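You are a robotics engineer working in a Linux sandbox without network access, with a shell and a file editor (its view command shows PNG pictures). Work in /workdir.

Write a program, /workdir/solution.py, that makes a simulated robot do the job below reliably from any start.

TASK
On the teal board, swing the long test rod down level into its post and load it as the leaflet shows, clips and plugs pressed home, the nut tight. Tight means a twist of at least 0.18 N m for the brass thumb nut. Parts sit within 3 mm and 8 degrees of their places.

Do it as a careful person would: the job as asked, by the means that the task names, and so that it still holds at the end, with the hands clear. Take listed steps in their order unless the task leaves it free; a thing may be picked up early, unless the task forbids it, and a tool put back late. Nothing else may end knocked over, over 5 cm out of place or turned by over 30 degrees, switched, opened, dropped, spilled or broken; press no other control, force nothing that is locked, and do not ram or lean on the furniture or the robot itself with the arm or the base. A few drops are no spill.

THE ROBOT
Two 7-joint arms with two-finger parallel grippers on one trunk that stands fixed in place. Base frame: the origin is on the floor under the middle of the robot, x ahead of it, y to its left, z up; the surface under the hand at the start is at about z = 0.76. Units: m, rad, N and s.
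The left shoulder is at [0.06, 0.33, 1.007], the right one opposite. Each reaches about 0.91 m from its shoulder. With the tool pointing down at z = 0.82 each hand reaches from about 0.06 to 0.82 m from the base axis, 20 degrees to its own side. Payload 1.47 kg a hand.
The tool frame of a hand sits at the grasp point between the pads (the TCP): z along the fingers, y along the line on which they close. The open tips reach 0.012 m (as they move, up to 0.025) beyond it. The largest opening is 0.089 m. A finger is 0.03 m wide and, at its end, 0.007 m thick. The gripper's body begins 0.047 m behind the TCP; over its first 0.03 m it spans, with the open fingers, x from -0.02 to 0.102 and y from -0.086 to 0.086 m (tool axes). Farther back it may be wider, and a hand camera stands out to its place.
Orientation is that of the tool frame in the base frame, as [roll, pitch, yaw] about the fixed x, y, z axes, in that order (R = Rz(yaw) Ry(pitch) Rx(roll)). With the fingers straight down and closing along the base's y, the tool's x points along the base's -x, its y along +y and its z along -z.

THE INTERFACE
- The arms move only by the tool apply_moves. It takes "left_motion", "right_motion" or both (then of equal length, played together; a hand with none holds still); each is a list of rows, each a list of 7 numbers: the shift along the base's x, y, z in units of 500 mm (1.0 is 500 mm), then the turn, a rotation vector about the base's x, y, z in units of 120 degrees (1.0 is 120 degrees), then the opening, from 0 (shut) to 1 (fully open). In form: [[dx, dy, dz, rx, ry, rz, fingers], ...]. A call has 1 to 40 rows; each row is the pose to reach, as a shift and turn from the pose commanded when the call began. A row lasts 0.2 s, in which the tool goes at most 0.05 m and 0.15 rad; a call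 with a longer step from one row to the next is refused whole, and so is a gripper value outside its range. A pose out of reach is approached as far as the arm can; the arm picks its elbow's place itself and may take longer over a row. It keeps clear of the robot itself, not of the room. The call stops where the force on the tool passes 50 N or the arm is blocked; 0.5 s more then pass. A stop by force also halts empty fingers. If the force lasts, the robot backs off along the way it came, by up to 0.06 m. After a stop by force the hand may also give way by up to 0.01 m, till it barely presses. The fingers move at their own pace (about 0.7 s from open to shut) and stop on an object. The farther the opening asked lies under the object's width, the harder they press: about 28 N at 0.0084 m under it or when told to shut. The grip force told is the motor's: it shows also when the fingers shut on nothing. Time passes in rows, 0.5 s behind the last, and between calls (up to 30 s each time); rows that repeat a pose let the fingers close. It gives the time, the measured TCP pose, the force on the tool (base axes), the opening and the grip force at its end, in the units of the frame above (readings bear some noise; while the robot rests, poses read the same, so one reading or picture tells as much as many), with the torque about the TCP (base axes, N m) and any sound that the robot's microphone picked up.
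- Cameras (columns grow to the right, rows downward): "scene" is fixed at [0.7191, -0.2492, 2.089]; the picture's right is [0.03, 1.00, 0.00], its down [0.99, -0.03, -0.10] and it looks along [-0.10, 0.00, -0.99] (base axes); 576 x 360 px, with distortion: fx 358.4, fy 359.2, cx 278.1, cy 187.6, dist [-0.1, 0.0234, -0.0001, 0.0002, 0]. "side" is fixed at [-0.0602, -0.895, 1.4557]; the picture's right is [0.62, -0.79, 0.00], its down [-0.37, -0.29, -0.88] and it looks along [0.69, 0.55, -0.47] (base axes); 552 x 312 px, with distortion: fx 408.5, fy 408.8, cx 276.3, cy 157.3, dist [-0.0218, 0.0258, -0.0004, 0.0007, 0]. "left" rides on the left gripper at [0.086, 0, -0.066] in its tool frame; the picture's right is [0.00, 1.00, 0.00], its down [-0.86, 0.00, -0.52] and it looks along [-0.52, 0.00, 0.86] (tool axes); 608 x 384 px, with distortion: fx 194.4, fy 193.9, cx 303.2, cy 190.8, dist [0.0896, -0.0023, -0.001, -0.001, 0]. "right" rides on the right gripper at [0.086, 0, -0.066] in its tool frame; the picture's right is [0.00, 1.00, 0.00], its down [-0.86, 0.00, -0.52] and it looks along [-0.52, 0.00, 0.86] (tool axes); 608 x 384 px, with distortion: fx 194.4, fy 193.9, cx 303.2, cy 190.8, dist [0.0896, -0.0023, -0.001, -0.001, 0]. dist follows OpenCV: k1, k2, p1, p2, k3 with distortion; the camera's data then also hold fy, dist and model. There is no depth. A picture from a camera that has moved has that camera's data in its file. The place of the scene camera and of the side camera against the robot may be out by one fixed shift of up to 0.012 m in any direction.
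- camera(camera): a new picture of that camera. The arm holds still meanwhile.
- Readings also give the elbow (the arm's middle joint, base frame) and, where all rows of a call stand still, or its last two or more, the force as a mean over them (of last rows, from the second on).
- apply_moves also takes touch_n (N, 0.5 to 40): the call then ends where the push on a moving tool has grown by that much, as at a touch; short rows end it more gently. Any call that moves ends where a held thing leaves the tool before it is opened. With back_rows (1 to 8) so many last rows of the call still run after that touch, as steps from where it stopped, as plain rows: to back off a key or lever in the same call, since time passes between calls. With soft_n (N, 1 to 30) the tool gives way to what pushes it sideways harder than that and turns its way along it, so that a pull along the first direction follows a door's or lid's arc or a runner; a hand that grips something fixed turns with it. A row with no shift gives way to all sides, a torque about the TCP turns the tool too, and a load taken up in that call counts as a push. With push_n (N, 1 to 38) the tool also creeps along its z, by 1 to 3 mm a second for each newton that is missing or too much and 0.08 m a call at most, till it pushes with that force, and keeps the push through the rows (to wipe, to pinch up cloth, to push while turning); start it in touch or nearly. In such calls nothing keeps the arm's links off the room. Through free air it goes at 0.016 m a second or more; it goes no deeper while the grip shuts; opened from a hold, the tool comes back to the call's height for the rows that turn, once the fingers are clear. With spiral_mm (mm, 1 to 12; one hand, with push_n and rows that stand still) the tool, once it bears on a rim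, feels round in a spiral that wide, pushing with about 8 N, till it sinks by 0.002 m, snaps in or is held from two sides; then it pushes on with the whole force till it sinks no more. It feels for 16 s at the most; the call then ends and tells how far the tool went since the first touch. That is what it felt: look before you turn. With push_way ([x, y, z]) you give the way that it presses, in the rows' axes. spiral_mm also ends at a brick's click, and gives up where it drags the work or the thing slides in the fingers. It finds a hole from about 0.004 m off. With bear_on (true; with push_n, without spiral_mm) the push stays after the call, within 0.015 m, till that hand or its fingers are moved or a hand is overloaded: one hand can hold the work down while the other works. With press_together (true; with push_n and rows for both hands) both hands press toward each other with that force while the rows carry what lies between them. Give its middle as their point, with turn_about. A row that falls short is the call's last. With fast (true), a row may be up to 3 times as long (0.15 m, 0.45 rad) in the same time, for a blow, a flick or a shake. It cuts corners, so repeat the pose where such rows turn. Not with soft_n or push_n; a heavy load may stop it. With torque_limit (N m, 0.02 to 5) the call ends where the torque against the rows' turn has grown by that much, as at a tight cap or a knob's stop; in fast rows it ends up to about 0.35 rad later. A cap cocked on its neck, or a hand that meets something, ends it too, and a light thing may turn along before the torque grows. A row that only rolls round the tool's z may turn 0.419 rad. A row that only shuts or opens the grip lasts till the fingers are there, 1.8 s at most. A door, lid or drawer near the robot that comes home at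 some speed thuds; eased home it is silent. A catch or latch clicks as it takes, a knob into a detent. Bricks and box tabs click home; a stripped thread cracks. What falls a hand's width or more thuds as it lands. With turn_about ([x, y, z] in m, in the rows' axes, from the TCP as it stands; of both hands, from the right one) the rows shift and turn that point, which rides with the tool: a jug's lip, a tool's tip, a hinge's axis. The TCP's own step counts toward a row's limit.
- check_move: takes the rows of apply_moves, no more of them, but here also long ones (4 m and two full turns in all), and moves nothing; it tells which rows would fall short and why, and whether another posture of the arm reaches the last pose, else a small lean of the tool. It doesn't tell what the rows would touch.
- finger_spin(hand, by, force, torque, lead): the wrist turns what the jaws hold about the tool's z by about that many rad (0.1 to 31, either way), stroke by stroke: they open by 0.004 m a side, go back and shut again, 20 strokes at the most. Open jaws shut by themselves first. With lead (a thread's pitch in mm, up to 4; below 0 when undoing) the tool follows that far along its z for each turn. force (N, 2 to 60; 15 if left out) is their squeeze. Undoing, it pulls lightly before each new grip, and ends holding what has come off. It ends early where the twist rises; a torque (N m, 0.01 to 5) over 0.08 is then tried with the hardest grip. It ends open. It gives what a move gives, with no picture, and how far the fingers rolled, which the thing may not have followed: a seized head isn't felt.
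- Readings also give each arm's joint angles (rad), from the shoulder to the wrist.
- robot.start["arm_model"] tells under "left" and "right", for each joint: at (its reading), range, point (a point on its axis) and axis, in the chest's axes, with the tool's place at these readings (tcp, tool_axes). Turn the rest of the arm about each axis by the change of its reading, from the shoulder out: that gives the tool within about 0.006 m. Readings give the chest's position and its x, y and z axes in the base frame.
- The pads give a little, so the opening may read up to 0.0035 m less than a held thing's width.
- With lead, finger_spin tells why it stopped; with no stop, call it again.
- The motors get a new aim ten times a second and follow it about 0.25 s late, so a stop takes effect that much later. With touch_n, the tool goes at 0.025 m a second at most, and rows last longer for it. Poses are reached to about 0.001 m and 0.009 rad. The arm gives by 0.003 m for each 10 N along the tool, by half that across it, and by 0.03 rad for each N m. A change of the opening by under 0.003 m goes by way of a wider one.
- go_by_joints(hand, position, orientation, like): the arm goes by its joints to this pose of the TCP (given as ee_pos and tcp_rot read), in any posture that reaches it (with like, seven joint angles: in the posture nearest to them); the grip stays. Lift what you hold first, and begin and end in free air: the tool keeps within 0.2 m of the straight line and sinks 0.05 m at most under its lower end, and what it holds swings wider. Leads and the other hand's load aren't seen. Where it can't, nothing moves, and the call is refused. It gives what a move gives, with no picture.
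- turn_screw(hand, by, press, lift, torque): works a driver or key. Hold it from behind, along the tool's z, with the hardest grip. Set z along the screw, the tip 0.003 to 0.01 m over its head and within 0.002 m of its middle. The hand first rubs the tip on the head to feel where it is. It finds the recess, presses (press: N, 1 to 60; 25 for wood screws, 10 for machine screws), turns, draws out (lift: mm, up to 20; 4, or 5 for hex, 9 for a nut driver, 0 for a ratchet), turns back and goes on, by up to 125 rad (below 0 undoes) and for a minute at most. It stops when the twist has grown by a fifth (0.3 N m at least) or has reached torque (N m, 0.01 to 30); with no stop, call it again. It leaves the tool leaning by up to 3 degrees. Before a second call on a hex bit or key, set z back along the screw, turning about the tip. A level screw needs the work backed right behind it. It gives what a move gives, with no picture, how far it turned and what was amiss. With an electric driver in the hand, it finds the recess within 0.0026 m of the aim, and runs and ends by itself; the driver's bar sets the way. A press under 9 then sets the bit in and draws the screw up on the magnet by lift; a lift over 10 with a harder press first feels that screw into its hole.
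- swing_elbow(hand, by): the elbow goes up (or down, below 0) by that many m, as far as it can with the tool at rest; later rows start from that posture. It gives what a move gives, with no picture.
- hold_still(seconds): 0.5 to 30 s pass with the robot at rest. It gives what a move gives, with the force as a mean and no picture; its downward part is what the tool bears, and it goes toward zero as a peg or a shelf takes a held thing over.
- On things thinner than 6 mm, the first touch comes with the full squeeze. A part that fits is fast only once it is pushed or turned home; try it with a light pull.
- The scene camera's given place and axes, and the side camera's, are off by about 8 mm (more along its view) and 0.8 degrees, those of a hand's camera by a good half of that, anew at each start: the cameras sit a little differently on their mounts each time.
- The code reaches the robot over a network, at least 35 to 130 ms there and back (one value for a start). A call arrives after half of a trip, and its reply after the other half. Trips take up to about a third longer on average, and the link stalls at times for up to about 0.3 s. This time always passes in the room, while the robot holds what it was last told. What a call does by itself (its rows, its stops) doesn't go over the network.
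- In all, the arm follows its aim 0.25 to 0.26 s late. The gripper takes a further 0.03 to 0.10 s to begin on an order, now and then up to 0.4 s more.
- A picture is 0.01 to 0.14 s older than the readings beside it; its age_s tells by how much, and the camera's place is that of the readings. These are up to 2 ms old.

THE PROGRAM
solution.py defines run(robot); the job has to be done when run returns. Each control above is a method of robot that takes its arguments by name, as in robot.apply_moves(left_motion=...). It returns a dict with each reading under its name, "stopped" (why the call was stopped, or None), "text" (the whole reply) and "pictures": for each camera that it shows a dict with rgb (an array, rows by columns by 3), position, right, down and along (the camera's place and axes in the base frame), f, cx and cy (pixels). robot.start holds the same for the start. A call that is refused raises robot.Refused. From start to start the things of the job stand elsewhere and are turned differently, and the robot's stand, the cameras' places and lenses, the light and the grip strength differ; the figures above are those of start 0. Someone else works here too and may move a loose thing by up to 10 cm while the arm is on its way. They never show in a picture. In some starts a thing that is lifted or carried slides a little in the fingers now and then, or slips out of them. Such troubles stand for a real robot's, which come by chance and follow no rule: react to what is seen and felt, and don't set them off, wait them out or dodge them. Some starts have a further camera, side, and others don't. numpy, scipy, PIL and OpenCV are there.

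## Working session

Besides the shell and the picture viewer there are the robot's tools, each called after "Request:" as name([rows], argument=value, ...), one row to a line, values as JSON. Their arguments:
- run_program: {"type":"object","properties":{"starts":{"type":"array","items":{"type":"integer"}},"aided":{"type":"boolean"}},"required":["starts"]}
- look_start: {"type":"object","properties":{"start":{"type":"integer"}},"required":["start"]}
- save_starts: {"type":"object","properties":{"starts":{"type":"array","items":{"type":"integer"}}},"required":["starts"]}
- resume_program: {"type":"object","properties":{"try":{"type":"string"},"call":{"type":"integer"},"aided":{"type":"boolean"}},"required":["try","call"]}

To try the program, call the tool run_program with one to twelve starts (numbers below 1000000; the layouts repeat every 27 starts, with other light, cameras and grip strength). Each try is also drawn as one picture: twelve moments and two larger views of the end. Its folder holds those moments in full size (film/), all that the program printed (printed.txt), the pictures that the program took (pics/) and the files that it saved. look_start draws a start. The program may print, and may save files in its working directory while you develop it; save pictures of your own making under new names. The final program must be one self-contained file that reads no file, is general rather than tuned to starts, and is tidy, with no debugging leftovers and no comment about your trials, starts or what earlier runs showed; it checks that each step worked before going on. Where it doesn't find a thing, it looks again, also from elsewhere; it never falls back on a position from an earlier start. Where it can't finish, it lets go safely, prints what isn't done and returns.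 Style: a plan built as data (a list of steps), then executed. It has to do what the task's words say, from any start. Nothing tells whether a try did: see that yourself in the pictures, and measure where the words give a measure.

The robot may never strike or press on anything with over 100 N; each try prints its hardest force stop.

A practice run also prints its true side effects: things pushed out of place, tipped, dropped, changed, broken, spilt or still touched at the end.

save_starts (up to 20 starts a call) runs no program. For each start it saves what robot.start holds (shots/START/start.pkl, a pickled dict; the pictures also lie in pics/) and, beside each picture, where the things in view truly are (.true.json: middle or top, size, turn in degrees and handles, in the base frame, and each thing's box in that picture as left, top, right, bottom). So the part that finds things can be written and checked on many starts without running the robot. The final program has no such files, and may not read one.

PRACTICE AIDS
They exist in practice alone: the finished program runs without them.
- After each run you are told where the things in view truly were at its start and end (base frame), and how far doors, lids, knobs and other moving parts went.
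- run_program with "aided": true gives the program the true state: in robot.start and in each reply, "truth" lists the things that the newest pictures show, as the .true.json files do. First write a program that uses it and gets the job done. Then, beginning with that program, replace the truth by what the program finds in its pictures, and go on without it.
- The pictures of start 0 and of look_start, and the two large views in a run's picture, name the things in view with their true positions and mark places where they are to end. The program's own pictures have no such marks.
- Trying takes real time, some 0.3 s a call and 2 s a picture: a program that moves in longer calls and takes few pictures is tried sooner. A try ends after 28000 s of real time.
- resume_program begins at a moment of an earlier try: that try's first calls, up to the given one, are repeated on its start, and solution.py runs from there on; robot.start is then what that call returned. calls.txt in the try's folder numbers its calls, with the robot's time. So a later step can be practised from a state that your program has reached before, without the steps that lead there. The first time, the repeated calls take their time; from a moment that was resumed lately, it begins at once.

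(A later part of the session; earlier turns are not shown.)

```bash
cd /workdir/dev; cat s3_vis.py s4_models.py s5_parts.py
```

```text
# ---------------------------------------------------------------- models and pictures

def tube(diameter, along, axis=2, at=(0, 0, 0)):
    """A cylinder along one axis (sizes in mm), as a matrix that maps the unit cylinder onto it."""
    R = np.roll(np.eye(3), 2 - axis, axis=1)
    centre = np.array(at, float) + R[:, 2] * np.mean(along)
    return pose(centre * MM, R * [diameter, diameter, abs(along[1] - along[0])] * MM / 2)


def open_share(points, eye, boxes=(), tubes=()):
    """How much of the line from the eye to each point is free before it meets a solid (1 if all of it)."""
    share = np.ones(len(points))
    for solids, is_round in ((boxes, False), (tubes, True)):
        if len(solids) == 0 or len(points) == 0:
            continue
        into = np.linalg.inv(solids)
        start = points @ into[:, :3, :3].swapaxes(1, 2) + into[:, None, :3, 3]
        way = (eye - points) @ into[:, :3, :3].swapaxes(1, 2)
        way = np.where(np.abs(way) < 1e-9, 1e-9, way)
        middle, half = -start / way, 1 / np.abs(way)
        if is_round:
            a = (way[..., :2] ** 2).sum(-1)
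            mid = -(start[..., :2] * way[..., :2]).sum(-1) / a
            square = mid ** 2 - ((start[..., :2] ** 2).sum(-1) - 1) / a
            middle[..., :2] = mid[..., None]
            half[..., :2] = np.where(square > 0, np.sqrt(np.abs(square)), -1)[..., None]
        enter, leave = (middle - half).max(-1), (middle + half).min(-1)
        share = np.minimum(share, np.where(np.maximum(enter, 0) < np.minimum(leave, 1), 1 - leave, 1).min(0))
    return share


def hidden(points, eye, boxes=(), tubes=()):
    return open_share(points, eye, boxes, tubes) < 1


class Shape:
    """A thing made of boxes and cylinders, with the edges that a camera can see on it."""

    def __init__(self, boxes=(), tubes=(), loops=(), rounding=0.0, spacing=1.5):
        self.boxes, self.tubes = np.reshape(boxes, (-1, 4, 4)), np.reshape(tubes, (-1, 4, 4))
        self.rounding, self.spacing = rounding * MM, spacing * MM
        edges = [edge for B in self.boxes for edge in self.box_edges(B)]
        edges += [self.ring(C, end, False) for C in self.tubes for end in (-1, 1)]
        edges += [edge for kind, M in loops for edge in (
            [self.ring(M, 1, True)] if kind == "ring" else self.face_edges(M))]
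        points, tangents, a, b, radii = map(np.concatenate, zip(*edges))
        step = radii[:, None] + 0.2 * MM
        left, right, beyond = (self.contains(points + step * way) for way in (a - 0.5 * b, b - 0.5 * a, a + b))
        real = (left == right) | beyond | ((a * b).sum(1) > 0.9)
        self.points, self.tangents, self.face_a, self.face_b, self.radii = (v[real] for v in (points, tangents, a, b, radii))
        self.cores = [self.shrunk(S, by) for S, by in ((self.boxes, 0.3 * self.rounding + 5e-5), (self.tubes, 5e-5))]
        outer = self.points + unit(self.face_a + self.face_b) * self.radii[:, None]
        self.hull = outer[::2]

    def contains(self, points):
        return np.any([np.abs(apply(np.linalg.inv(B), points)).max(1) < 1 for B in self.boxes] + [np.zeros(len(points), bool)], 0)

    @staticmethod
    def shrunk(solids, by):
        out = solids.copy()
        out[:, :3, :3] *= 1 - by / np.linalg.norm(solids[:, :3, :3], axis=1, keepdims=True)
        return out

    def run(self, middle, half, a, b, radius):
        count = max(1, int(2 * np.linalg.norm(half) / self.spacing))
        points = middle + ((np.arange(count) + 0.5) / count * 2 - 1)[:, None] * half
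        return (points, *(np.tile(v, (count, 1)) for v in (unit(half), a, b)), np.full(count, radius))

    def box_edges(self, B):
        axes, r = unit(B[:3, :3].T), self.rounding
        halves = B[:3, :3].T - r * axes
        return [self.run(B[:3, 3] + s * halves[i - 1] + t * halves[i - 2], halves[i], s * axes[i - 1], t * axes[i - 2], r)
                for i in range(3) for s in (-1, 1) for t in (-1, 1)]

    def face_edges(self, B):
        up = unit(B[:3, 2])
        return [self.run(B[:3, 3] + B[:3, 2] + s * B[:3, 1 - i], B[:3, i], up, up, 0.0) for i in range(2) for s in (-1, 1)]

    def ring(self, C, end, flat):
        count = int(2 * np.pi * np.linalg.norm(C[:3, 0]) / self.spacing)
        angles = np.arange(count) * 2 * np.pi / count
        out = np.outer(np.cos(angles), C[:3, 0]) + np.outer(np.sin(angles), C[:3, 1])
        up = np.tile(unit(C[:3, 2]) * end, (count, 1))
        return C[:3, 3] + end * C[:3, 2] + out, np.cross(up, unit(out)), up, up if flat else unit(out), np.zeros(count)

    def outline(self, eye):
        """Visible edge points, their tangents and outward normals, and which of them lie on the silhouette."""
        view = unit(eye - self.points)
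        a, b = (view * self.face_a).sum(1), (view * self.face_b).sum(1)
        out = unit(np.cross(self.tangents, view) + 1e-9)
        bisector = unit(self.face_a + self.face_b)
        out *= np.where((out * bisector).sum(1) < 0, -1, 1)[:, None]
        rim = np.minimum(a, b) < 0.05
        points = self.points + np.where(rim[:, None], out, bisector) * self.radii[:, None]
        keep = np.maximum(a, b) > 0.05
        found = [(points[keep], self.tangents[keep], out[keep], rim[keep], np.where(rim[:, None], out, bisector)[keep])]
        for C in self.tubes:
            x, y, _ = apply(np.linalg.inv(C), eye)
            for s in (-1, 1) if np.hypot(x, y) > 1.2 else ():
                angle = np.arctan2(y, x) + s * np.arccos(1 / np.hypot(x, y))
                side = C[:3, 0] * np.cos(angle) + C[:3, 1] * np.sin(angle)
                points, tangents, out, _, _ = self.run(C[:3, 3] + side, C[:3, 2], unit(side), side, 0.0)
                found.append((points, tangents, out, np.ones(len(points), bool), out))
        points, tangents, out, rim, lift = map(np.concatenate, zip(*found))
        seen = ~hidden(points + lift * 0.25 * MM, eye, *self.cores)
        points, tangents, out, rim = points[seen], tangents[seen], out[seen], rim[seen]
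        beyond = points + out * 0.7 * MM
        rim &= ~hidden(beyond, 2 * beyond - eye, *self.cores)
        return points, tangents, out, rim


class Picture:
    """A camera picture; `carrier @ mount()` is the camera's pose (x right, y down, z along the view)."""

    def __init__(self, data, carrier=None, mount=None):
        self.rgb = np.asarray(data["rgb"])[..., :3].astype(np.float32)
        given = pose(data["position"], axes_from(data["along"], np.array(data["down"])))
        self.carrier = given if carrier is None else carrier
        self.mount = mount or (lambda: np.eye(4))
        self.focal = np.float32([data["f"], data.get("fy", data["f"])])
        self.centre = np.float32([data["cx"], data["cy"]])
        self.lens = np.float32(data.get("dist", np.zeros(5)))
        self.tones = cv2.GaussianBlur(np.sqrt(self.rgb + 6) * 16, (0, 0), 0.6)
        self.furnish([], [])

    def furnish(self, blockers, known):
        """Say which boxes may hide things in this picture, and which (shape, pose) pairs explain edges in it."""
        self.blockers, self.known, self.layers = np.reshape(blockers, (-1, 4, 4)), known, {}

    @property
    def camera(self):
        return self.carrier @ self.mount()

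    @property
    def eye(self):
        return self.camera[:3, 3]

    def pixels(self, local):
        """Pixel positions of points given in the camera's frame."""
        x, y = np.moveaxis(np.clip(local[..., :2] / np.maximum(local[..., 2:], 1e-3), -2.5, 2.5), -1, 0)
        k1, k2, p1, p2, k3 = self.lens
        r = x * x + y * y
        radial = 1 + r * (k1 + r * (k2 + r * k3))
        bent = [x * radial + 2 * p1 * x * y + p2 * (r + 2 * x * x), y * radial + p1 * (r + 2 * y * y) + 2 * p2 * x * y]
        return np.stack(bent, -1) * self.focal + self.centre

    def project(self, points):
        return self.pixels(apply(inverse(self.camera), points))

    def rays(self, pixels):
        K = np.array([[self.focal[0], 0, self.centre[0]], [0, self.focal[1], self.centre[1]], [0, 0, 1]], float)
        stop = (cv2.TERM_CRITERIA_COUNT, 20, 0)
        flat = cv2.undistortPointsIter(np.reshape(pixels, (-1, 1, 2)).astype(float), K, self.lens, None, None, stop)[:, 0]
        return unit(np.c_[flat, np.ones(len(flat))]) @ self.camera[:3, :3].T

    def inside(self, pixels, border=3):
        return ((pixels > border) & (pixels < np.array(self.rgb.shape[1::-1]) - 1 - border)).all(-1)

    def sees(self, points):
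        return self.inside(self.project(points)) & ~hidden(points, self.eye, self.blockers)


def sample(image, pixels):
    """Values of an image at an array of pixel positions."""
    flat = np.reshape(pixels, (-1, 2)).astype(np.float32)
    padded = np.resize(flat, (len(flat) // 1000 + 1, 1000, 2))
    values = cv2.remap(image, padded, None, cv2.INTER_LINEAR, borderMode=cv2.BORDER_REPLICATE)
    return values.reshape(-1, *image.shape[2:])[:len(flat)].reshape(np.shape(pixels)[:-1] + image.shape[2:])


def contour(picture, shape, T, blocked=True):
    """The shape's edges as the picture should show them: model points, pixels, pixel normals, silhouette flags."""
    local = inverse(picture.camera) @ T
    points, tangents, out, rim = shape.outline(inverse(local)[:3, 3])
    at = picture.pixels(apply(local, points))
    along = picture.pixels(apply(local, points + tangents * MM)) - at
    normals = unit(along[:, ::-1] * [1, -1] + 1e-9)
    outward = ((picture.pixels(apply(local, points + out * MM)) - at) * normals).sum(1)
    normals *= np.where(outward < 0, -1, 1)[:, None]
    keep = picture.inside(at) & (np.linalg.norm(along, axis=1) > 0.3 * np.abs(outward))
    if blocked:
        keep &= ~hidden(apply(T, points), picture.eye, picture.blockers)
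    return points[keep], at[keep], normals[keep], rim[keep]


def find_edges(image, at, normals, reach):
    """Along each normal, the offset (pixels) and strength of the likeliest edge within reach."""
    step = max(0.5, reach / 12)
    offsets = np.arange(-np.ceil(reach / step) - 2, np.ceil(reach / step) + 3) * step
    grid = at[:, None] + offsets[None, :, None] * normals[:, None]
    across = normals[:, None, ::-1] * [1, -1]
    values = sum(sample(image, grid + s * across) for s in (-1, 0, 1)).reshape(len(at), len(offsets), -1) / 3
    slope = np.linalg.norm(values[:, 2:] - values[:, :-2], axis=2) / (2 * step)
    before, here, after = slope[:, :-2], slope[:, 1:-1], slope[:, 2:]
    peaks = np.where((here >= before) & (here > after), here, 0)
    best = np.argmax(np.sqrt(peaks) * np.exp(-(offsets[2:-2] / reach) ** 2), 1)
    rows = np.arange(len(at))
    a, b, c = before[rows, best], here[rows, best], after[rows, best]
    return offsets[2:-2][best] + step * np.clip(0.5 * (a - c) / (a - 2 * b + c - 1e-6), -1, 1), peaks[rows, best]


def align(views, place, spread, reaches, layer=None):
    """Fit parameters so that model edges fall on picture edges.

    views: (picture, shape) pairs. place(x, i): pose of view i's shape in its camera's frame.
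    spread: prior standard deviations of x about zero. layer: a colour mask to follow instead of the tones.
    """
    x, spread = np.zeros(len(spread)), np.asarray(spread, float)
    for reach in reaches:
        rows, misses, weights = [], [], []
        for i, (picture, shape) in enumerate(views):
            local = place(x, i)
            points, at, normals, rim = contour(picture, shape, picture.camera @ local, not getattr(shape, "own", False))
            if layer:
                points, at, normals, rim = points[rim], at[rim], normals[rim], rim[rim]
            if len(points) < 4:
                continue
            miss, strength = find_edges(layer(picture) * 100 if layer else picture.tones, at, normals, reach)
            moved = picture.pixels(np.array([apply(place(x + d, i), points) for d in np.eye(len(x)) * 1e-5]))
            rows.append(((moved - at) * normals).sum(2).T / 1e-5)
            misses.append(miss)
            weights.append(np.clip(strength / 8, 0, 1) ** 2 * np.where(rim, 1, 0.5))
        if not rows:
            break
        J, miss, weight = np.vstack(rows), np.concatenate(misses), np.concatenate(weights)
        change = np.zeros(len(x))
        for scale in (1.0, 0.5, 0.3, 0.2):
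            w = weight / (1 + ((miss - J @ change) / max(0.35, reach * scale)) ** 2) / max(1.0, reach / 2) ** 2
            change = np.linalg.solve(J.T * w @ J + np.diag(spread ** -2.0), J.T @ (w * miss) - x / spread ** 2)
        x = x + change
    return x


def ramp(values, low, high):
    return np.clip((values - low) / (high - low), 0, 1)


def per_picture(compute):
    """Keep what a function of a picture has worked out with that picture."""
    def kept(picture, *arguments):
        if (compute, arguments) not in picture.layers:
            picture.layers[compute, arguments] = compute(picture, *arguments)
        return picture.layers[compute, arguments]
    return kept


@per_picture
def colours(picture):
    """Hue (degrees), saturation and brightness of a picture, balanced so that its light greys are neutral and near 1."""
    rgb = cv2.GaussianBlur(picture.rgb, (0, 0), 0.7)
    flat = rgb[::4, ::4].reshape(-1, 3)
    greys = flat[(np.ptp(flat, axis=1) < 0.22 * flat.max(1)) & (flat.max(1) < 250)]
    greys = greys[greys.sum(1) >= np.median(greys.sum(1))] if len(greys) > 50 else flat
    hsv = cv2.cvtColor((rgb / (np.median(greys, axis=0) + 1)).astype(np.float32), cv2.COLOR_RGB2HSV)
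    hsv[..., 1] *= hsv[..., 2] / (hsv[..., 2] + 0.04)
    return np.moveaxis(hsv, -1, 0)


def tint(saturation, *bands):
    """A layer that is near 1 where a picture has at least this saturation and a hue in one of the (middle, spread) bands."""
    @per_picture
    def layer(picture):
        h, s, _ = colours(picture)
        hues = [ramp(np.abs((h - hue + 180) % 360 - 180), 1.4 * spread, 0.8 * spread) for hue, spread in bands]
        return np.max(hues, axis=0) * ramp(s, 0.6 * saturation, 1.3 * saturation)
    return layer


@per_picture
def slate(picture):
    """A layer that is near 1 where a picture is dark grey."""
    _, s, v = colours(picture)
    return ramp(s, 0.3, 0.18) * ramp(v, 0.85, 0.6)


TEAL, RED, GREEN, BLUE = tint(0.25, (185, 17)), tint(0.32, (1, 11)), tint(0.26, (137, 20)), tint(0.42, (218, 13))
BRASS, ORANGE_AND_LIME = tint(0.32, (49, 12)), tint(0.4, (25, 9), (78, 13))

# ---------------------------------------------------------------- the kit (mm; board frame: origin under the board's middle, on the floor)

def about(size, middle=0.0):
    return middle - size / 2, middle + size / 2


def block(size, at, heights):
    return box(about(size[0], at[0]), about(size[1], at[1]), heights)


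SIGNS = list(itertools.product((-1, 1), repeat=2))
SLAB = block((280, 660), (0, 0), (760, 772))
PLATE = block((150, 390), (35, 0), (772, 778))
POST_SOCKET = block((24.5, 30.2), (20, 75), (778, 792))
PLUG_SOCKET = block((20.3, 34.3), (-20, -165), (778, 792))
POST_HOLDER = block((18, 24), (30, -260), (772, 788))
HOLDERS = [block((12.8, 28.1), (-60, -270), (772, 785.7)), block((4.4, 20), (-90, -180), (772, 786.2)),
           block((4.5, 28), (50, 260), (772, 790)), POST_HOLDER]
CORNERS = [box((35 + a * x0, 35 + a * 83.7), (b * y0, b * y1), (772, 777))
           for a, b in SIGNS for x0, y0, y1 in ((76, 177.5, 196.3), (57.7, 196.3, 203.6))]
PEGS = [tube(6.6, (772, 775.7), at=(x, y, 0)) for x, y in ((-90, -100), (-90, 100), (-90, 180), (-45, 270))]
PEG_BOXES = np.array(PEGS)
BOARD = Shape([SLAB, PLATE, POST_SOCKET, PLUG_SOCKET] + HOLDERS + CORNERS, PEGS, spacing=4,
              loops=[("face", block((4.4, 19.2), (-20, -165), (778, 792)))])

PIVOT = pose([0.020, -0.135, 0.857])
MOTOR = [box((27, 66), (-172, -93), (778, 912)), box((34, 108), (-192, -98), (815, 925)),
         box((8, 30), (-145, -125), (847, 867)), box((-12, 75), (-192, -160), (778, 785)),
         box((42, 108), (-75, 105), (-32, 32), pose([0, -0.128, 0.905]) @ turn(X, 38))]
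ROD_BOXES = [box((-2, 2), (-12, 304), (-8, 8))] + [box((-6.5, 6.5), about(3, s), (2.5, 5.5)) for s in (126, 152, 262, 296)]
ROD_RAISED = 54.8
LEAFLET = pose([0.186, 0.298, 0.760])
SHEET = turn(Y, 28) @ pose(R=axes_from(-X, Z))
EASEL = box((-212, 212), (0, 302), (-110, 2), SHEET)
EASEL_AT_MOST = box((-275, 275), (-30, 302), (-110, 40), SHEET)
PRINT = Shape(loops=[("face", box((106, 197.5), (33.5, 69), (0, 1), SHEET))], spacing=3)
RISER_LEG = Shape(tubes=[tube(22, (760, 836), at=(182, -99, 0)), tube(38, (760, 766), at=(182, -99, 0))], spacing=3)
ROOM = [box((-175, 700), (-1200, 560), (660, 760)), box((200, 900), (520, 1200), (660, 1000)),
        box((155, 600), (-620, -70), (836, 858)), *RISER_LEG.tubes,
        box((205, 600), (-620, -70), (760, 836)), box((163, 600), (-620, -420), (760, 900)),
        box((175, 212), (-270, -190), (858, 888)), box((186, 200), (-420, -60), (858, 868)),
        box((225, 600), (-620, -70), (858, 920)), box((192, 310), (-75, -12), (845, 890)),
        box((270, 400), (-160, 10), (858, 972))]


UPRIGHT, ON_SIDE, ON_END = [np.eye(4)], [turn(X, 90), turn(X, -90)], [turn(Y, 90), turn(Y, -90)]


class Part:
    """A loose part. Its frame has the origin under its middle, x along its length and z up as it is fitted.

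    holds: where fingers may grip it, as (turn of the closing line from y, width, half length, heights), in mm.
    seat: its place in the board's frame. entry: how far (mm) it goes in from the first touch.
    rests: the ways in which it can be put down. push: the force (N) that presses it home.
    proud: how far (mm) above its seat the hand may leave it, to be pressed home from above.
    """

    def __init__(self, name, colour, shape, holds=(), seat=None, entry=0, rests=UPRIGHT, push=0, proud=0):
        self.name, self.colour, self.shape, self.holds = name, colour, shape, holds
        self.seat, self.entry, self.rests, self.push, self.proud = seat, entry * MM, rests, push, proud * MM
        self.is_round = len(shape.boxes) == 0
        self.turns = np.array([turn(Z, a) for a in range(0, 360, 15 if self.is_round else 180)])
        rounded = [C @ turn(Z, a) @ np.diag([0.97, 0.42, 1, 1]) for C in shape.tubes for a in (0, 45, 90, 135)]
        self.solids = np.reshape(list(shape.boxes) + rounded, (-1, 4, 4))
        self.middle = (shape.hull.max(0) + shape.hull.min(0)) / 2

    def overturned(self, T):
        """The pose in which its bulk is where it is in T, but the other way up."""
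        bulk = pose(self.solids[np.argmax(np.abs(np.linalg.det(self.solids))), :3, 3])
        return T @ bulk @ turn(X, 180) @ inverse(bulk)

    def differ(self, A, B):
        """Distance (m) and angle (degrees) between two of its poses, its symmetry allowed for."""
        cosine = A[:3, 2] @ B[:3, 2] if self.is_round else min(A[:3, 2] @ B[:3, 2], abs(A[:3, 0] @ B[:3, 0]))
        return np.linalg.norm(apply(A, self.middle) - apply(B, self.middle)), np.degrees(np.arccos(min(1.0, cosine)))


def seat(x, y, z):
    return pose(np.array([x, y, z]) * MM) @ turn(Z, 90)


def bore(diameter, height):
    """The two rims of a hole along z."""
    return [("ring", tube(diameter, (0, height)) @ turn(X, flip)) for flip in (0, 180)]


def disc(name, colour, diameter, height, z, entry):
    shape = Shape(tubes=[tube(diameter, (0, height))], loops=bore(9, height))
    holds = [(a, diameter, 1, (0, height)) for a in range(0, 180, 15)]
    return Part(name, colour, shape, holds, seat(20, 145, z), entry)


POST = Part("rest post", BLUE,
            Shape([block((14, 8), (0, 0), (0, 14)), block((21.7, 17.6), (0, 0), (14, 69))]
                  + [box(about(21.7), (s * 3, s * 8.8), (69, 81.5)) for s in (1, -1)], rounding=0.5),
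            [(0, 17.6, 10, (55, 75)), (90, 21.7, 8, (55, 75))], seat(20, 75, 779), 14, ON_SIDE + ON_END, push=12)
LEVEL = Part("bubble level", ORANGE_AND_LIME,
             Shape([box(about(44), about(15.7), (12, 18))]
                   + [box(about(20), (s * 3.8, s * 7.85), (0, 12)) for s in (1, -1)]
                   + [box((s * 16, s * 22), about(15.7), (18, 29)) for s in (1, -1)],
                   [tube(10.2, about(32), 0, (0, 0, 23.3))], rounding=0.7),
             [(0, 15.7, 10, (5, 18)), (90, 44, 7, (13, 28))], seat(20, 5, 853.3), 12, UPRIGHT + ON_SIDE, push=12)
SADDLE = Part("weight saddle", None,
              Shape([box(about(28), about(22), (17, 25))] + [box(about(28), (s * 2.35, s * 11), (0, 17)) for s in (1, -1)],
                    [tube(7.7, (25, 69.5))], rounding=0.4),
              [(0, 22, 13, (4, 25)), (90, 28, 10, (14, 25))], seat(20, 145, 849), 17, UPRIGHT + ON_SIDE + ON_END, push=12)
LARGE = disc("large weight", slate, 52, 12, 874, 44.5)
MEDIUM = disc("medium weight", RED, 40, 10.5, 886, 32.5)
SMALL = disc("small weight", GREEN, 29.6, 10, 896.5, 22)
WEIGHTS = [LARGE, MEDIUM, SMALL]
NUT = Part("thumb nut", BRASS, Shape(tubes=[tube(25.6, (3.5, 14)), tube(16, (0, 3.5))], loops=bore(8.5, 14)),
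           [(a, 25.5, 1, (3.5, 14)) for a in range(0, 180, 15)], seat(20, 145, 906.5), 12, proud=6.9)
PLUG = Part("power plug", RED,
            Shape([box(about(27.5), about(12.5), (12.3, 36))]
                  + [box((s * 3, s * 9), about(2.8), (0, 12.3)) for s in (1, -1)], rounding=1.2),
            [(0, 12.5, 12, (14, 35)), (90, 27.5, 5, (14, 35))], seat(-20, -165, 780), 12, ON_SIDE, push=25, proud=4.5)
PARTS = [POST, LEVEL, SADDLE, LARGE, MEDIUM, SMALL, NUT, PLUG]
POST_IN_HOLDER = seat(30, -260, 773)
ROD_END = Part("test rod", None, Shape([box((-2, 2), (222, 303), (-8, 8))] + ROD_BOXES[-2:]))
```

```bash
cd /workdir/dev; cat s6_find.py s7_eyes.py
```

```text
# ---------------------------------------------------------------- finding parts in pictures

SIDES = np.array([turn(axis, angle)[:3, :3] for axis, angle in ((X, 0), (X, 90), (Y, 90), (X, 180))])
TABLE_AREA = (-0.18, 0.33), (-0.52, 0.54)


@per_picture
def depths(picture):
    """For each pixel, how far the camera can see (along its axis) before one of the blockers."""
    rows, columns = np.array(picture.rgb.shape[:2]) // 4
    rays = picture.rays(np.dstack(np.meshgrid(np.arange(columns), np.arange(rows))) * 4 + 1.5)
    far = open_share(picture.eye + rays, picture.eye, picture.blockers) * (rays @ picture.camera[:3, 2])
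    far = cv2.resize(np.float32(far).reshape(rows, columns), picture.rgb.shape[1::-1], interpolation=cv2.INTER_NEAREST)
    return cv2.copyMakeBorder(far[2:-2, 2:-2], 2, 2, 2, 2, cv2.BORDER_CONSTANT, value=0)


@per_picture
def strange_edges(picture):
    """The edges that nothing known explains, as strength times (cos, sin) of twice their direction."""
    gx, gy = (cv2.Sobel(picture.tones, cv2.CV_32F, 1 - i, i, scale=1 / 8) for i in (0, 1))
    doubled = np.dstack([(gx * gx - gy * gy).sum(2), 2 * (gx * gy).sum(2)])
    power = np.hypot(doubled[..., 0], doubled[..., 1]) + 1e-6
    slope = np.sqrt(power)
    noise = 1.5 * np.median(slope)
    strength = ramp(slope, noise, noise + 5) * ramp(slope / cv2.dilate(slope, np.ones((3, 3))), 0.55, 0.9)
    for shape, T in picture.known:
        _, at, normals, _ = contour(picture, shape, T)
        along = normals[:, ::-1] * [1, -1] * 0.6 * shape.spacing * picture.focal[0] / np.linalg.norm(picture.eye - T[:3, 3] - shape.points.mean(0))
        cv2.polylines(strength, np.int32(np.round(np.stack([at - along, at + along], 1))), False, 0, 2)
    return doubled * (strength / power)[..., None]


@per_picture
def edge_field(picture, blur):
    field = cv2.GaussianBlur(strange_edges(picture), (0, 0), blur) * (1.5 * blur)
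    return field / np.maximum(np.hypot(field[..., :1], field[..., 1:]), 1)


@per_picture
def clutter(picture):
    """A layer that is high at strange edges of things darker or lighter than what lies around them."""
    brightness = colours(picture)[2]
    around = cv2.medianBlur(np.uint8(np.clip(brightness, 0, 2) * 120), 31) / np.float32(120)
    unlike = cv2.dilate(ramp(np.abs(np.log((brightness + 0.03) / (around + 0.03))), 0.15, 0.4), np.ones((3, 3)))
    return np.hypot(*np.moveaxis(strange_edges(picture), -1, 0)) * unlike * (depths(picture) > 0.08)


@functools.lru_cache(None)
def outlines(part, count=96):
    """Directions all round a part, and for each so many of its visible edge points, their steps and silhouette flags."""
    k = np.arange(500) + 0.5
    z = 1 - k / 250
    directions = np.c_[np.sqrt(1 - z * z) * np.cos(2.4 * k), np.sqrt(1 - z * z) * np.sin(2.4 * k), z]
    table = []
    for direction in directions:
        points, tangents, out, rim = part.shape.outline(part.middle + 0.17 * direction)
        steps = tangents * np.sign((np.cross(tangents, direction) * out).sum(1, keepdims=True))
        picks = np.int32((np.arange(count) + 0.5) * len(points) / count)
        table.append(np.c_[points, steps * part.shape.spacing * len(points) / count, rim][picks])
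    return np.float32(directions), np.float32(table)


def support(picture, edges, local, blur, colour=None):
    """For each camera-frame pose with its table of edges: the length (pixels) that the picture bears out, and that in view."""
    turned = np.float32(local[:, :3, :3].swapaxes(1, 2))
    points, steps, rim = edges[..., :3] @ turned + np.float32(local[:, None, :3, 3]), edges[..., 3:6] @ turned, edges[..., 6]
    at, depth = picture.pixels(points), np.maximum(points[..., 2], 1e-3)
    ny, nx = (s * (steps[..., i] - points[..., i] / depth * steps[..., 2]) / depth * picture.focal[i] for i, s in ((0, 1), (1, -1)))
    length = np.hypot(nx, ny) + 1e-6
    nx, ny = nx / length, ny / length
    length *= (sample(depths(picture), at) > depth - 0.004) * (0.6 + 0.4 * rim)
    field = sample(edge_field(picture, blur), at)
    found = field[..., 0] * (nx * nx - ny * ny) + field[..., 1] * 2 * nx * ny
    if colour:
        paint, reach = cv2.GaussianBlur(colour(picture), (0, 0), 0.7 * blur), np.stack([nx, ny], -1) * (1 + blur)
        found = 0.6 * found + 0.8 * rim * (sample(paint, at - reach) - sample(paint, at + reach))
    return (found * length).sum(1), length.sum(1)


def match(pictures, part, poses, tolerance, stride=1):
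    """How well the pictures show a part in each of these poses: a score, and the share of its edges that they bear out."""
    directions, table = outlines(part)
    found, length = np.zeros(len(poses)), np.zeros(len(poses))
    for picture in pictures:
        local = inverse(picture.camera) @ poses
        middles = local[:, :3, :3] @ part.middle + local[:, :3, 3]
        seen = np.nonzero(picture.inside(picture.pixels(middles), -20) & (middles[:, 2] > 0.02))[0]
        if len(seen):
            blur = max(1.0, round(tolerance * picture.focal[0] / np.median(middles[seen, 2]) * 2) / 2)
            facing = np.argmax(np.float32(-middles[seen, None] @ local[seen, :3, :3])[:, 0] @ directions.T, 1)
            got = support(picture, table[facing, ::stride], local[seen], min(blur, 6.0), part.colour)
            found[seen] += got[0] * stride
            length[seen] += got[1] * stride
    return found - 0.25 * length, found / (length + 20)


def ground(board, points):
    """The height of the table, the board or the stand's plate under each point."""
    x, y = np.moveaxis(apply(inverse(board), points)[..., :2], -1, 0)
    return TABLE + 0.012 * ((abs(x) < 0.14) & (abs(y) < 0.33)) + 0.006 * ((abs(x - 0.035) < 0.075) & (abs(y) < 0.195))


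def stirred(part, poses, twists):
    """Poses of a part, moved by twists[:, :3] and turned about its middle by twists[:, 3:]."""
    out = np.tile(np.eye(4), (len(twists), 1, 1))
    out[:, :3, :3] = Rotation.from_rotvec(twists[:, 3:]).as_matrix() @ poses[..., :3, :3]
    out[:, :3, 3] = poses[..., :3, 3] + twists[:, :3] + (poses[..., :3, :3] - out[:, :3, :3]) @ part.middle
    return out


def resting(part, board, poses):
    """Poses of a part, raised or lowered till it touches the ground."""
    hull = part.shape.hull[::len(part.shape.hull) // 60] @ poses[:, :3, :3].swapaxes(1, 2) + poses[:, None, :3, 3]
    out = poses.copy()
    out[:, 2, 3] += (ground(board, hull) - hull[..., 2]).max(1)
    return out


def likely_spots(pictures, part, board, area, taken):
    """The points in an area of the board's frame where the pictures show most of a part's colour, or of strange edges."""
    cell = 0.004
    x, y = np.meshgrid(*(np.arange(*span, cell) for span in area))
    points = apply(board, np.dstack([x, y, 0 * x]))
    points[..., 2] = ground(board, points) + 0.011
    votes, views = np.zeros(x.shape), np.full(x.shape, 0.3)
    for picture in pictures:
        local = apply(inverse(picture.camera), points)
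        at, depth = picture.pixels(local), np.maximum(local[..., 2], 1e-3)
        weight = (sample(depths(picture), at) > depth) * (depth > 0.02) * np.minimum(1, 0.3 / depth) ** 2
        shown = weight * sample(cv2.blur((part.colour or clutter)(picture), (3, 3)), at)
        shown, weight = (cv2.GaussianBlur(layer, (0, 0), 0.007 / cell) for layer in (shown, weight))
        votes += np.sqrt(shown * weight)
        views += weight
    heat = (votes / views) ** 2
    for middle in taken:
        heat[np.linalg.norm((points - middle) * [1, 1, 0.5], axis=2) < 0.023] = 0
    warm = heat > max(0.002, (0.3 if part.colour else 0.05) * heat.max())
    return points[warm][np.argsort(-heat[warm])][:1000]


def distinct(part, poses, scores, count, size):
    """The best poses, no two of them alike within about this size (m)."""
    order = np.argsort(-scores)[:30 * count]
    length = poses[order, :3, 0] * (not part.is_round)
    marks = np.c_[poses[order, :3, :3] @ part.middle + poses[order, :3, 3], 0.015 * poses[order, :3, 2],
                  0.008 * (length[:, :, None] * length[:, None]).reshape(-1, 9)]
    kept = []
    while len(order) and len(kept) < count:
        kept.append(order[0])
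        far = np.linalg.norm(marks - marks[0], axis=1) > size
        order, marks = order[far], marks[far]
    return poses[kept]


def climb(pictures, part, poses, vary):
    """The few best poses that ever finer random trials reach from these; vary(poses, twists) makes the trials."""
    rng = np.random.default_rng(0)
    for tolerance, keep, trials in ((3.0, 60, 60), (2.2, 24, 100), (1.4, 10, 200), (0.9, 6, 0)):
        scores = match(pictures, part, poses, tolerance * MM, 2 if tolerance > 2 else 1)[0]
        poses = distinct(part, poses, scores, keep, 0.003 + tolerance * MM)
        if trials:
            poses = np.repeat(poses, trials, 0)
            sizes = tolerance * MM * rng.choice([0, 0.4, 1], (len(poses), 1), p=[0.05, 0.45, 0.5])
            poses = vary(poses, rng.normal(size=(len(poses), 6)) * sizes * [1, 1, 1, 50, 50, 50])
    return poses


def search(pictures, part, board, spots):
    """The poses in which a part may lie on the ground near the spots, the likeliest first."""
    rng = np.random.default_rng(0)
    count = np.clip(60 * len(spots), 8000, 20000 if part.colour else 60000)
    yaws = Rotation.from_euler("z", rng.uniform(0, 2 * np.pi, (count, 1))).as_matrix()
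    poses = np.tile(np.eye(4), (count, 1, 1))
    poses[:, :3, :3] = yaws @ SIDES[rng.choice(4, count, p=[0.4, 0.35, 0.2, 0.05])]
    poses[:, :3, 3] = np.resize(spots, (count, 3)) - poses[:, :3, :3] @ part.middle
    leans = rng.normal(size=(count, 3)) * rng.choice([0, 0.45], (count, 1), p=[0.6, 0.4])

    def vary(poses, twists):
        twists[::2, 3:5] = 0
        return resting(part, board, stirred(part, poses, twists))
    return climb(pictures, part, resting(part, board, stirred(part, poses, np.c_[rng.normal(0, 0.003, (count, 3)), leans])), vary)


def sharpen(pictures, part, T, spread=(0.002,) * 3 + (0.1,) * 3, axes=np.eye(3)):
    """A part's pose, fitted closely to the edges in the pictures; spread: how free it is along and about the axes."""
    def moved(x):
        return nudged(T @ pose(part.middle), np.r_[axes @ x[:3], axes @ x[3:]]) @ pose(-part.middle)
    return moved(align([(p, part.shape) for p in pictures], lambda x, i: inverse(pictures[i].camera) @ moved(x), spread, (3, 2, 1.5, 1.5)))


def flattened(pictures, part, board, T):
    """The pose in which a part lies flat on the ground, if T is nearly that; else None."""
    k = 2 if part.is_round else np.argmax(np.abs(T[2, :3]))
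    lean = np.cross(T[:3, k] * np.sign(T[2, k]), Z)
    flat = resting(part, board, stirred(part, T, np.r_[0, 0, 0, lean][None]))[0]
    if np.linalg.norm(lean) > 0.13 or part.differ(flat, T)[0] > 0.004:
        return None
    return sharpen(pictures, part, flat, (0.002, 0.002, 1e-6, 1e-6, 1e-6, 0.1))


def best_fit(pictures, part, board, spots, guess):
    """The pose of a part, on the ground near the spots or anywhere near the guess, that close pictures show best."""
    twists = np.random.default_rng(0).normal(size=(3000, 6)) * np.linspace(0, 1, 3000)[:, None] * ([0.007] * 3 + [0.25] * 3)
    poses = list(climb(pictures, part, stirred(part, guess, twists), functools.partial(stirred, part))[:1])
    poses += list(search(pictures, part, board, spots)[:3]) if len(spots) else []
    poses = [sharpen(pictures, part, T) for T in poses]
    best = poses[np.argmax(match(pictures, part, np.array(poses), 0.6 * MM)[0])]
    poses.append(sharpen(pictures, part, part.overturned(best)))
    flat = [T for T in (flattened(pictures, part, board, T) for T in poses) if T is not None]
    scores = match(pictures, part, np.array(flat + poses), 0.6 * MM)[0]
    scores[:len(flat)] *= 1.12
    best = (flat + poses)[np.argmax(scores)]
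    return part.overturned(best) if part in WEIGHTS and best[2, 2] < 0 else best


def fit_in_hand(picture, part, expected):
    """The pose of a part that may have slid and turned between the pads since it had the expected one."""
    axes = picture.carrier[:3, :3]

    def vary(poses, twists):
        return stirred(part, poses, (twists * [1, 0, 1, 0, 1, 0]) @ np.kron(np.eye(2), axes.T))
    twists = np.random.default_rng(0).normal(size=(5000, 6)) * np.linspace(0, 1, 5000)[:, None] * ([0.009] * 3 + [0.35] * 3)
    poses = [expected] + list(climb([picture], part, vary(expected, twists), vary)[:2])
    poses = np.array([sharpen([picture], part, T, (0.002, 1e-5, 0.002, 1e-4, 0.05, 1e-4), axes) for T in poses])
    return poses[np.argmax(match([picture], part, poses, 0.6 * MM)[0] * [1.15, 1, 1][:len(poses)])]


def shown(picture, part, T):
    """How clearly a picture shows a part in a pose: about 1 if it is plainly there, under 0.5 if it isn't."""
    return match([picture], part, T[None], 0.8 * MM)[1][0] / (0.72 if part.colour else 0.41)


# ---------------------------------------------------------------- finding the board

BOARD_FACE = Shape([block((280, 660), (0, 0), (771.7, 772))], spacing=5)


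def planar(T, x):
    return nudged(T, np.array([x[0], x[1], 0, 0, 0, x[2]]))


def spot_board(pictures):
    """The board's rough pose: the rectangle that holds most of the teal that the pictures show. None if there is too little."""
    cell, best = 0.005, (0.0, None)
    u, v = np.meshgrid(np.arange(-80, 81) * cell, np.arange(-150, 151) * cell, indexing="ij")
    for yaw in range(-20, 21, 2):
        frame = pose([0.55, 0, 0]) @ turn(Z, yaw)
        ground = apply(frame, np.stack([u, v, np.full(u.shape, BOARD_TOP)], -1))
        teal = np.zeros(u.shape, np.float32)
        for picture in pictures:
            at = picture.project(ground)
            teal = np.maximum(teal, sample(TEAL(picture), at) * picture.inside(at))
        inside, around = (cv2.boxFilter(teal, -1, (133 + rim, 57 + rim), normalize=False, borderType=cv2.BORDER_CONSTANT)
                          for rim in (0, 8))
        score = (2 * inside - around) / (133 * 57)
        i = np.unravel_index(np.argmax(score), score.shape)
        best = max(best, (score[i], frame @ pose([u[i], v[i], 0])), key=lambda item: item[0])
    if best[0] < 0.3:
        return None
    x = align([(p, BOARD_FACE) for p in pictures], lambda x, i: inverse(pictures[i].camera) @ planar(best[1], x),
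              [0.02, 0.02, 0.05], (8, 5, 3), TEAL)
    return planar(best[1], x)


def spot_leaflet(pictures, board):
    """The leaflet's pose in the board's frame, from the grey plate printed in its corner. None if that isn't seen."""
    shifts = np.arange(-48, 49, 3) * MM
    poses = np.array([planar(LEAFLET, x) for x in itertools.product(shifts, shifts, np.radians(np.arange(-12, 13, 2)))])
    inwards = PRINT.points.mean(0) - PRINT.points[::2]
    inwards = unit(inwards - PRINT.tangents[::2] * (inwards * PRINT.tangents[::2]).sum(1, keepdims=True)) * 3.5 * MM
    contrast, count = np.zeros(len(poses)), np.full(len(poses), 20.0)
    for picture in pictures:
        local = inverse(picture.camera) @ board @ poses
        dark, light = ((PRINT.points[::2] + s * inwards) @ local[:, :3, :3].swapaxes(1, 2) + local[:, None, :3, 3] for s in (1, -1))
        at, beside, shade = picture.pixels(dark), picture.pixels(light), np.log(colours(picture)[2] + 0.05)
        seen = (dark[..., 2] > 0.05) & (sample(depths(picture), at) > 0.1)
        contrast += (np.clip(sample(shade, beside) - sample(shade, at), -0.5, 0.5) * seen).sum(1)
        count += seen.sum(1)
    best = poses[np.argmax(contrast / count)]
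    if (contrast / count).max() < 0.2:
        return None
    views = [(p, PRINT) for p in pictures if apply(inverse(p.camera) @ board @ best, PRINT.points)[:, 2].min() > 0.05]
    return planar(best, align(views, lambda x, i: inverse(views[i][0].camera) @ board @ planar(best, x), [0.005, 0.005, 0.05], (3, 2, 1.5)))


# ---------------------------------------------------------------- looking at the bench

OVERVIEWS = [("right", (-90, -90), (-0.15, 0.2), -90), ("right", (-30, -290), (0.1, -0.1), -180),
             ("right", (100, -260), (0.0, -0.45), -270), ("left", (-90, 130), (-0.15, -0.2), 90),
             ("left", (-20, 300), (0.1, 0.1), 180), ("left", (130, 130), (-0.1, 0.4), 270)]
OTHER_VIEWS = [("right", (0, -380), (-0.3, 0.0), -90), ("right", (135, -170), (0.0, -0.9), -270),
               ("right", (-40, -60), (-0.5, 0.0), -60), ("left", (40, 400), (-0.3, 0.0), 90),
               ("left", (150, -40), (0.0, 0.9), 270), ("left", (20, 100), (-0.5, 0.0), 60),
               ("left", (100, 290), (-0.2, -0.2), 130)]


def around(point):
    return point + np.random.default_rng(0).normal(0, 0.005, (100, 3))


class Bench:
    """The arms, their cameras, and what is known of the things on the table."""

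    def __init__(self, robot):
        self.robot = robot
        self.arms = self.left, self.right = [Arm(robot, side, self.obstacles) for side in ("left", "right")]
        self.mounts = {arm: CAMERA_MOUNT for arm in self.arms}
        self.board = None
        self.easel = LEAFLET @ EASEL_AT_MOST
        self.rod_angle = ROD_RAISED
        self.places = {}

    def other(self, arm):
        return self.left if arm is self.right else self.right

    def rod(self, angle):
        return self.board @ PIVOT @ turn(X, angle)

    def boxes(self, without=None):
        """Boxes round all that stands still, leaving out one part or the rod."""
        solids = [self.board @ np.concatenate([MOTOR, ROOM, [self.easel], BOARD.cores[0], PEGS])]
        solids += [[arm.chain.column for arm in self.arms]]
        solids += [] if without is ROD_END else [self.rod(self.rod_angle) @ np.array(ROD_BOXES)]
        return np.concatenate(solids + [T @ part.solids for part, T in self.places.items() if part is not without])

    def obstacles(self, arm):
        return np.concatenate([self.boxes(), self.other(arm).body()])

    def furnish(self, picture, subject=None):
        picture.furnish(np.concatenate([picture.hand, self.boxes(subject)]), [(BOARD, self.board), (RISER_LEG, self.board)])

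    def picture(self, arm, subject=None):
        """A picture from a hand's camera. The tool's place is the mean of the two readings that tell it."""
        data = self.robot.camera(camera=arm.side)["pictures"][arm.side]
        told = pose(data["position"], axes_from(data["along"], np.array(data["down"]))) @ inverse(CAMERA_MOUNT)
        tool = nudged(told, offset(told, arm.tool) / 2)
        picture = Picture(data, tool, lambda: self.mounts[arm])
        picture.arm, picture.hand = arm, tool @ hand_boxes(arm.opening)[:11]
        if self.board is None:
            picture.furnish(picture.hand, [])
        else:
            self.furnish(picture, subject)
        return picture

    def park(self, arm):
        if not arm.parked:
            arm.travel(arm.home, rest=0)

    def viewpoints(self, arms, subject, target, distance, rating):
        """(arm, tool pose) pairs from which a camera has a free view of a point, the best first.

        rating(yaws, ways) gives the cost of each hand yaw with its way from the point to the camera.
        """
        grid = np.array(list(itertools.product(range(0, 360, 20), (-30, -15, 0, 15, 30, 50, 70), (4, 16, 30), (1, 1.25, 1.6, 2.1))))
        tools = np.array([attitude(yaw, lean) for yaw, lean in grid[:, :2]])
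        cameras, off = tools @ CAMERA_MOUNT, np.radians(grid[:, 2:3])
        ways = cameras[:, :3, 1] * np.sin(off) - cameras[:, :3, 2] * np.cos(off)
        eyes = target + ways * distance * grid[:, 3:]
        tools[:, :3, 3] = eyes - cameras[:, :3, 3]
        base = rating(grid[:, 0], ways) + 3 * (grid[:, 3] - 1) + (grid[:, 1] / 60) ** 2 + (grid[:, 2] / 45) ** 2
        boxes, walls, queue = self.boxes(), self.boxes(subject), []
        rim = target + 0.016 * np.array([X, -X, Y, -Y, 0.3 * Z]) + 0.004 * Z
        covered = hidden(rim, rim[-1] + MM * Z, walls)
        for i in np.argsort(base):
            while queue and queue[0][0] < base[i]:
                yield queue.pop(0)[1:]
            cost = base[i] + 6 * (hidden(rim, eyes[i], walls) & ~covered).mean()
            if cost > base[i] + 3 or gaps(tools[i] @ hand_boxes(FULL_OPENING), boxes, 0.02).min() < 1.2 * MARGIN:
                continue
            for arm in arms:
                q = arm.chain.posture(tools[i])
                if q is not None and gaps(arm.chain.link_boxes(q), boxes).min() > 1.2 * MARGIN:
                    effort = 0.25 * np.abs(q - arm.read("joint angles")).max() + 3 * max(0.0, 0.3 - arm.chain.slack(q))
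                    effort += np.linalg.norm(target[:2] - arm.chain.points[0, :2]) + 0.3 * (not self.other(arm).parked)
                    queue = sorted(queue + [(cost + effort, arm, tools[i])], key=lambda item: item[0])
        yield from (item[1:] for item in queue)

    def look(self, subject, target, distance, rating, arms=None):
        """A picture of a point from the best viewpoint that a hand can get to."""
        for arm, tool in itertools.islice(self.viewpoints(arms or self.arms, subject, target, distance, rating), 6):
            try:
                self.park(self.other(arm))
                arm.travel(tool)
            except Trouble:
                continue
            if arm.order < FULL_OPENING:
                arm.fingers(FULL_OPENING)
            return self.picture(arm, subject)
        raise Trouble("no camera could be brought to a view")

    def overviews(self, views, subject=None):
        """Wide pictures, each given as (hand, point on the board in mm, slant of the view, yaw of the hand)."""
        pictures = []
        for side, point, slant, yaw in views:
            def rating(yaws, ways):
                return 12 * (1 - ways @ unit([*slant, 1])) + 4 * (1 - np.cos(np.radians(yaws - yaw)))
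            target = apply(self.board, [point[0] * MM, point[1] * MM, BOARD_TOP])
            with contextlib.suppress(Trouble):
                pictures.append(self.look(subject, target, 0.28, rating, [getattr(self, side)]))
        return pictures

    def calibrate(self, pictures):
        """Fit the board's pose and both camera mounts to the board's edges in the pictures."""
        for shape, reaches, layer in [(BOARD_FACE, (10, 6, 4, 3), TEAL), (BOARD, (3, 2, 1.5, 1.5), None)]:
            board, known = self.board, {arm: offset(CAMERA_MOUNT, self.mounts[arm]) for arm in self.arms}

            def mount(x, arm):
                return nudged(CAMERA_MOUNT, known[arm] + (x[3:9] if arm is self.left else x[9:]))

            x = align([(p, shape) for p in pictures],
                      lambda x, i: inverse(pictures[i].carrier @ mount(x, pictures[i].arm)) @ planar(board, x),
                      [0.01, 0.01, 0.03] + ([0.008] * 3 + [0.012] * 3) * 2, reaches, layer)
            self.board, self.mounts = planar(board, x), {arm: mount(x, arm) for arm in self.arms}

    def survey(self):
        """Find the board, set the cameras right by it, and see roughly where everything lies."""
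        self.board, self.mounts = None, {arm: CAMERA_MOUNT for arm in self.arms}
        first = [self.picture(arm) for arm in self.arms]
        self.board = spot_board(first)
        if self.board is None:
            self.board = spot_board(first + [Picture(self.robot.camera(camera="scene")["pictures"]["scene"])])
        if self.board is None:
            for arm in self.arms:
                arm.straight(shifted(arm.tool, 0.04 * (Z + arm.sign * Y)), rest=2)
            raise Trouble("the teal board is not in view")
        self.places = {POST: self.board @ POST_IN_HOLDER}
        pictures = self.overviews(OVERVIEWS)
        if len(pictures) < 4:
            raise Trouble("the board could not be seen from enough sides")
        self.calibrate(first + pictures)
        self.places = {POST: self.board @ POST_IN_HOLDER}
        for picture in pictures:
            picture.furnish(picture.hand, [])
        leaflet = spot_leaflet([p for p in pictures if p.arm is self.left], self.board)
        self.easel = self.easel if leaflet is None else leaflet @ EASEL
        for picture in pictures:
            self.furnish(picture)
        for part in (LEVEL, MEDIUM, SMALL, NUT, PLUG, LARGE, SADDLE):
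            spots = self.spots(pictures, part)
            if len(spots):
                self.places[part] = search(pictures, part, self.board, spots)[0]

    def spots(self, pictures, part, near=None, misses=()):
        """Where on the table, or within some 15 cm of a point, the pictures hint at a part."""
        area = TABLE_AREA
        if near is not None:
            area = [np.clip(c, low, high) + np.array([-0.15, 0.15]) for c, (low, high) in zip(apply(inverse(self.board), near), area)]
        taken = [apply(T, other.middle) for other, T in self.places.items() if other is not part]
        return likely_spots(pictures, part, self.board, area, taken + list(misses))

    def leads(self, part):
        """Poses worth a close look: the last known one, then what ever wider searches turn up."""
        searches = [(OVERVIEWS, None), (OTHER_VIEWS, None)]
        if part in self.places:
            yield self.places[part]
            near = apply(self.places[part], part.middle)
            x, y, _ = apply(inverse(self.board), near) / MM
            side, sign = ("left", 1) if near[1] > 0 else ("right", -1)
            searches.insert(0, ([(side, (x, y), (-0.3, 0), 90 * sign), (side, (x, y), (0, 0.4 * sign), 240 * sign)], near))
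        for views, near in searches:
            pictures, misses = self.overviews(views, part), []
            for _ in range(2):
                spots = self.spots(pictures, part, near, misses)
                if len(spots):
                    guess = search(pictures, part, self.board, spots)[0]
                    misses.append(apply(guess, part.middle))
                    if max(shown(picture, part, guess) for picture in pictures) > 0.45:
                        yield guess

    def inspect(self, part, guess):
        """A part's exact pose, from two close pictures of the place where it is thought to be. None if it isn't there."""
        for _ in range(2):
            self.places[part], middle = guess, apply(guess, part.middle)
            first = self.look(part, middle, 0.13, lambda yaws, ways: 8 * (ways[:, 2] - 0.85) ** 2)
            guess = best_fit([first], part, self.board, around(middle), guess)
            if shown(first, part, guess) < 0.75:
                guess = best_fit([first], part, self.board, np.r_[self.spots([first], part, middle), around(middle)], guess)
            if shown(first, part, guess) < 0.55:
                return None
            if np.linalg.norm(apply(guess, part.middle) - middle) < 0.03:
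                break
        self.places[part], middle = guess, apply(guess, part.middle)
        edge_on = guess[:3, 2] * (part is NUT and abs(guess[2, 2]) < 0.8)

        def rating(yaws, ways):
            return 8 * (ways[:, 2] - 0.7) ** 2 + 6 * np.maximum(0, ways @ unit(first.eye - middle) - 0.55) + 10 * np.abs(ways @ edge_on)
        pictures = [first, self.look(part, middle, 0.13, rating)]
        T = best_fit(pictures, part, self.board, around(middle), guess)
        clear = [shown(picture, part, T) for picture in pictures]
        return T if min(clear) > 0.5 and np.mean(clear) > 0.7 else None

    def find(self, part):
        for guess in self.leads(part):
            with contextlib.suppress(Trouble):
                T = self.inspect(part, guess)
                if T is not None:
                    self.places[part] = T
                    return T
        self.places.pop(part, None)
        raise Trouble(f"the {part.name} is nowhere to be seen")

    def measure_rod(self, picture):
        """The rod's angle, from its free end in a picture."""
        angles = np.arange(-2, 60, 0.1)
        poses = np.array([self.rod(angle) for angle in angles])
        best = np.argmax(match([picture], ROD_END, poses, 0.8 * MM)[0])
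        return angles[best] if shown(picture, ROD_END, poses[best]) > 0.6 else None
```

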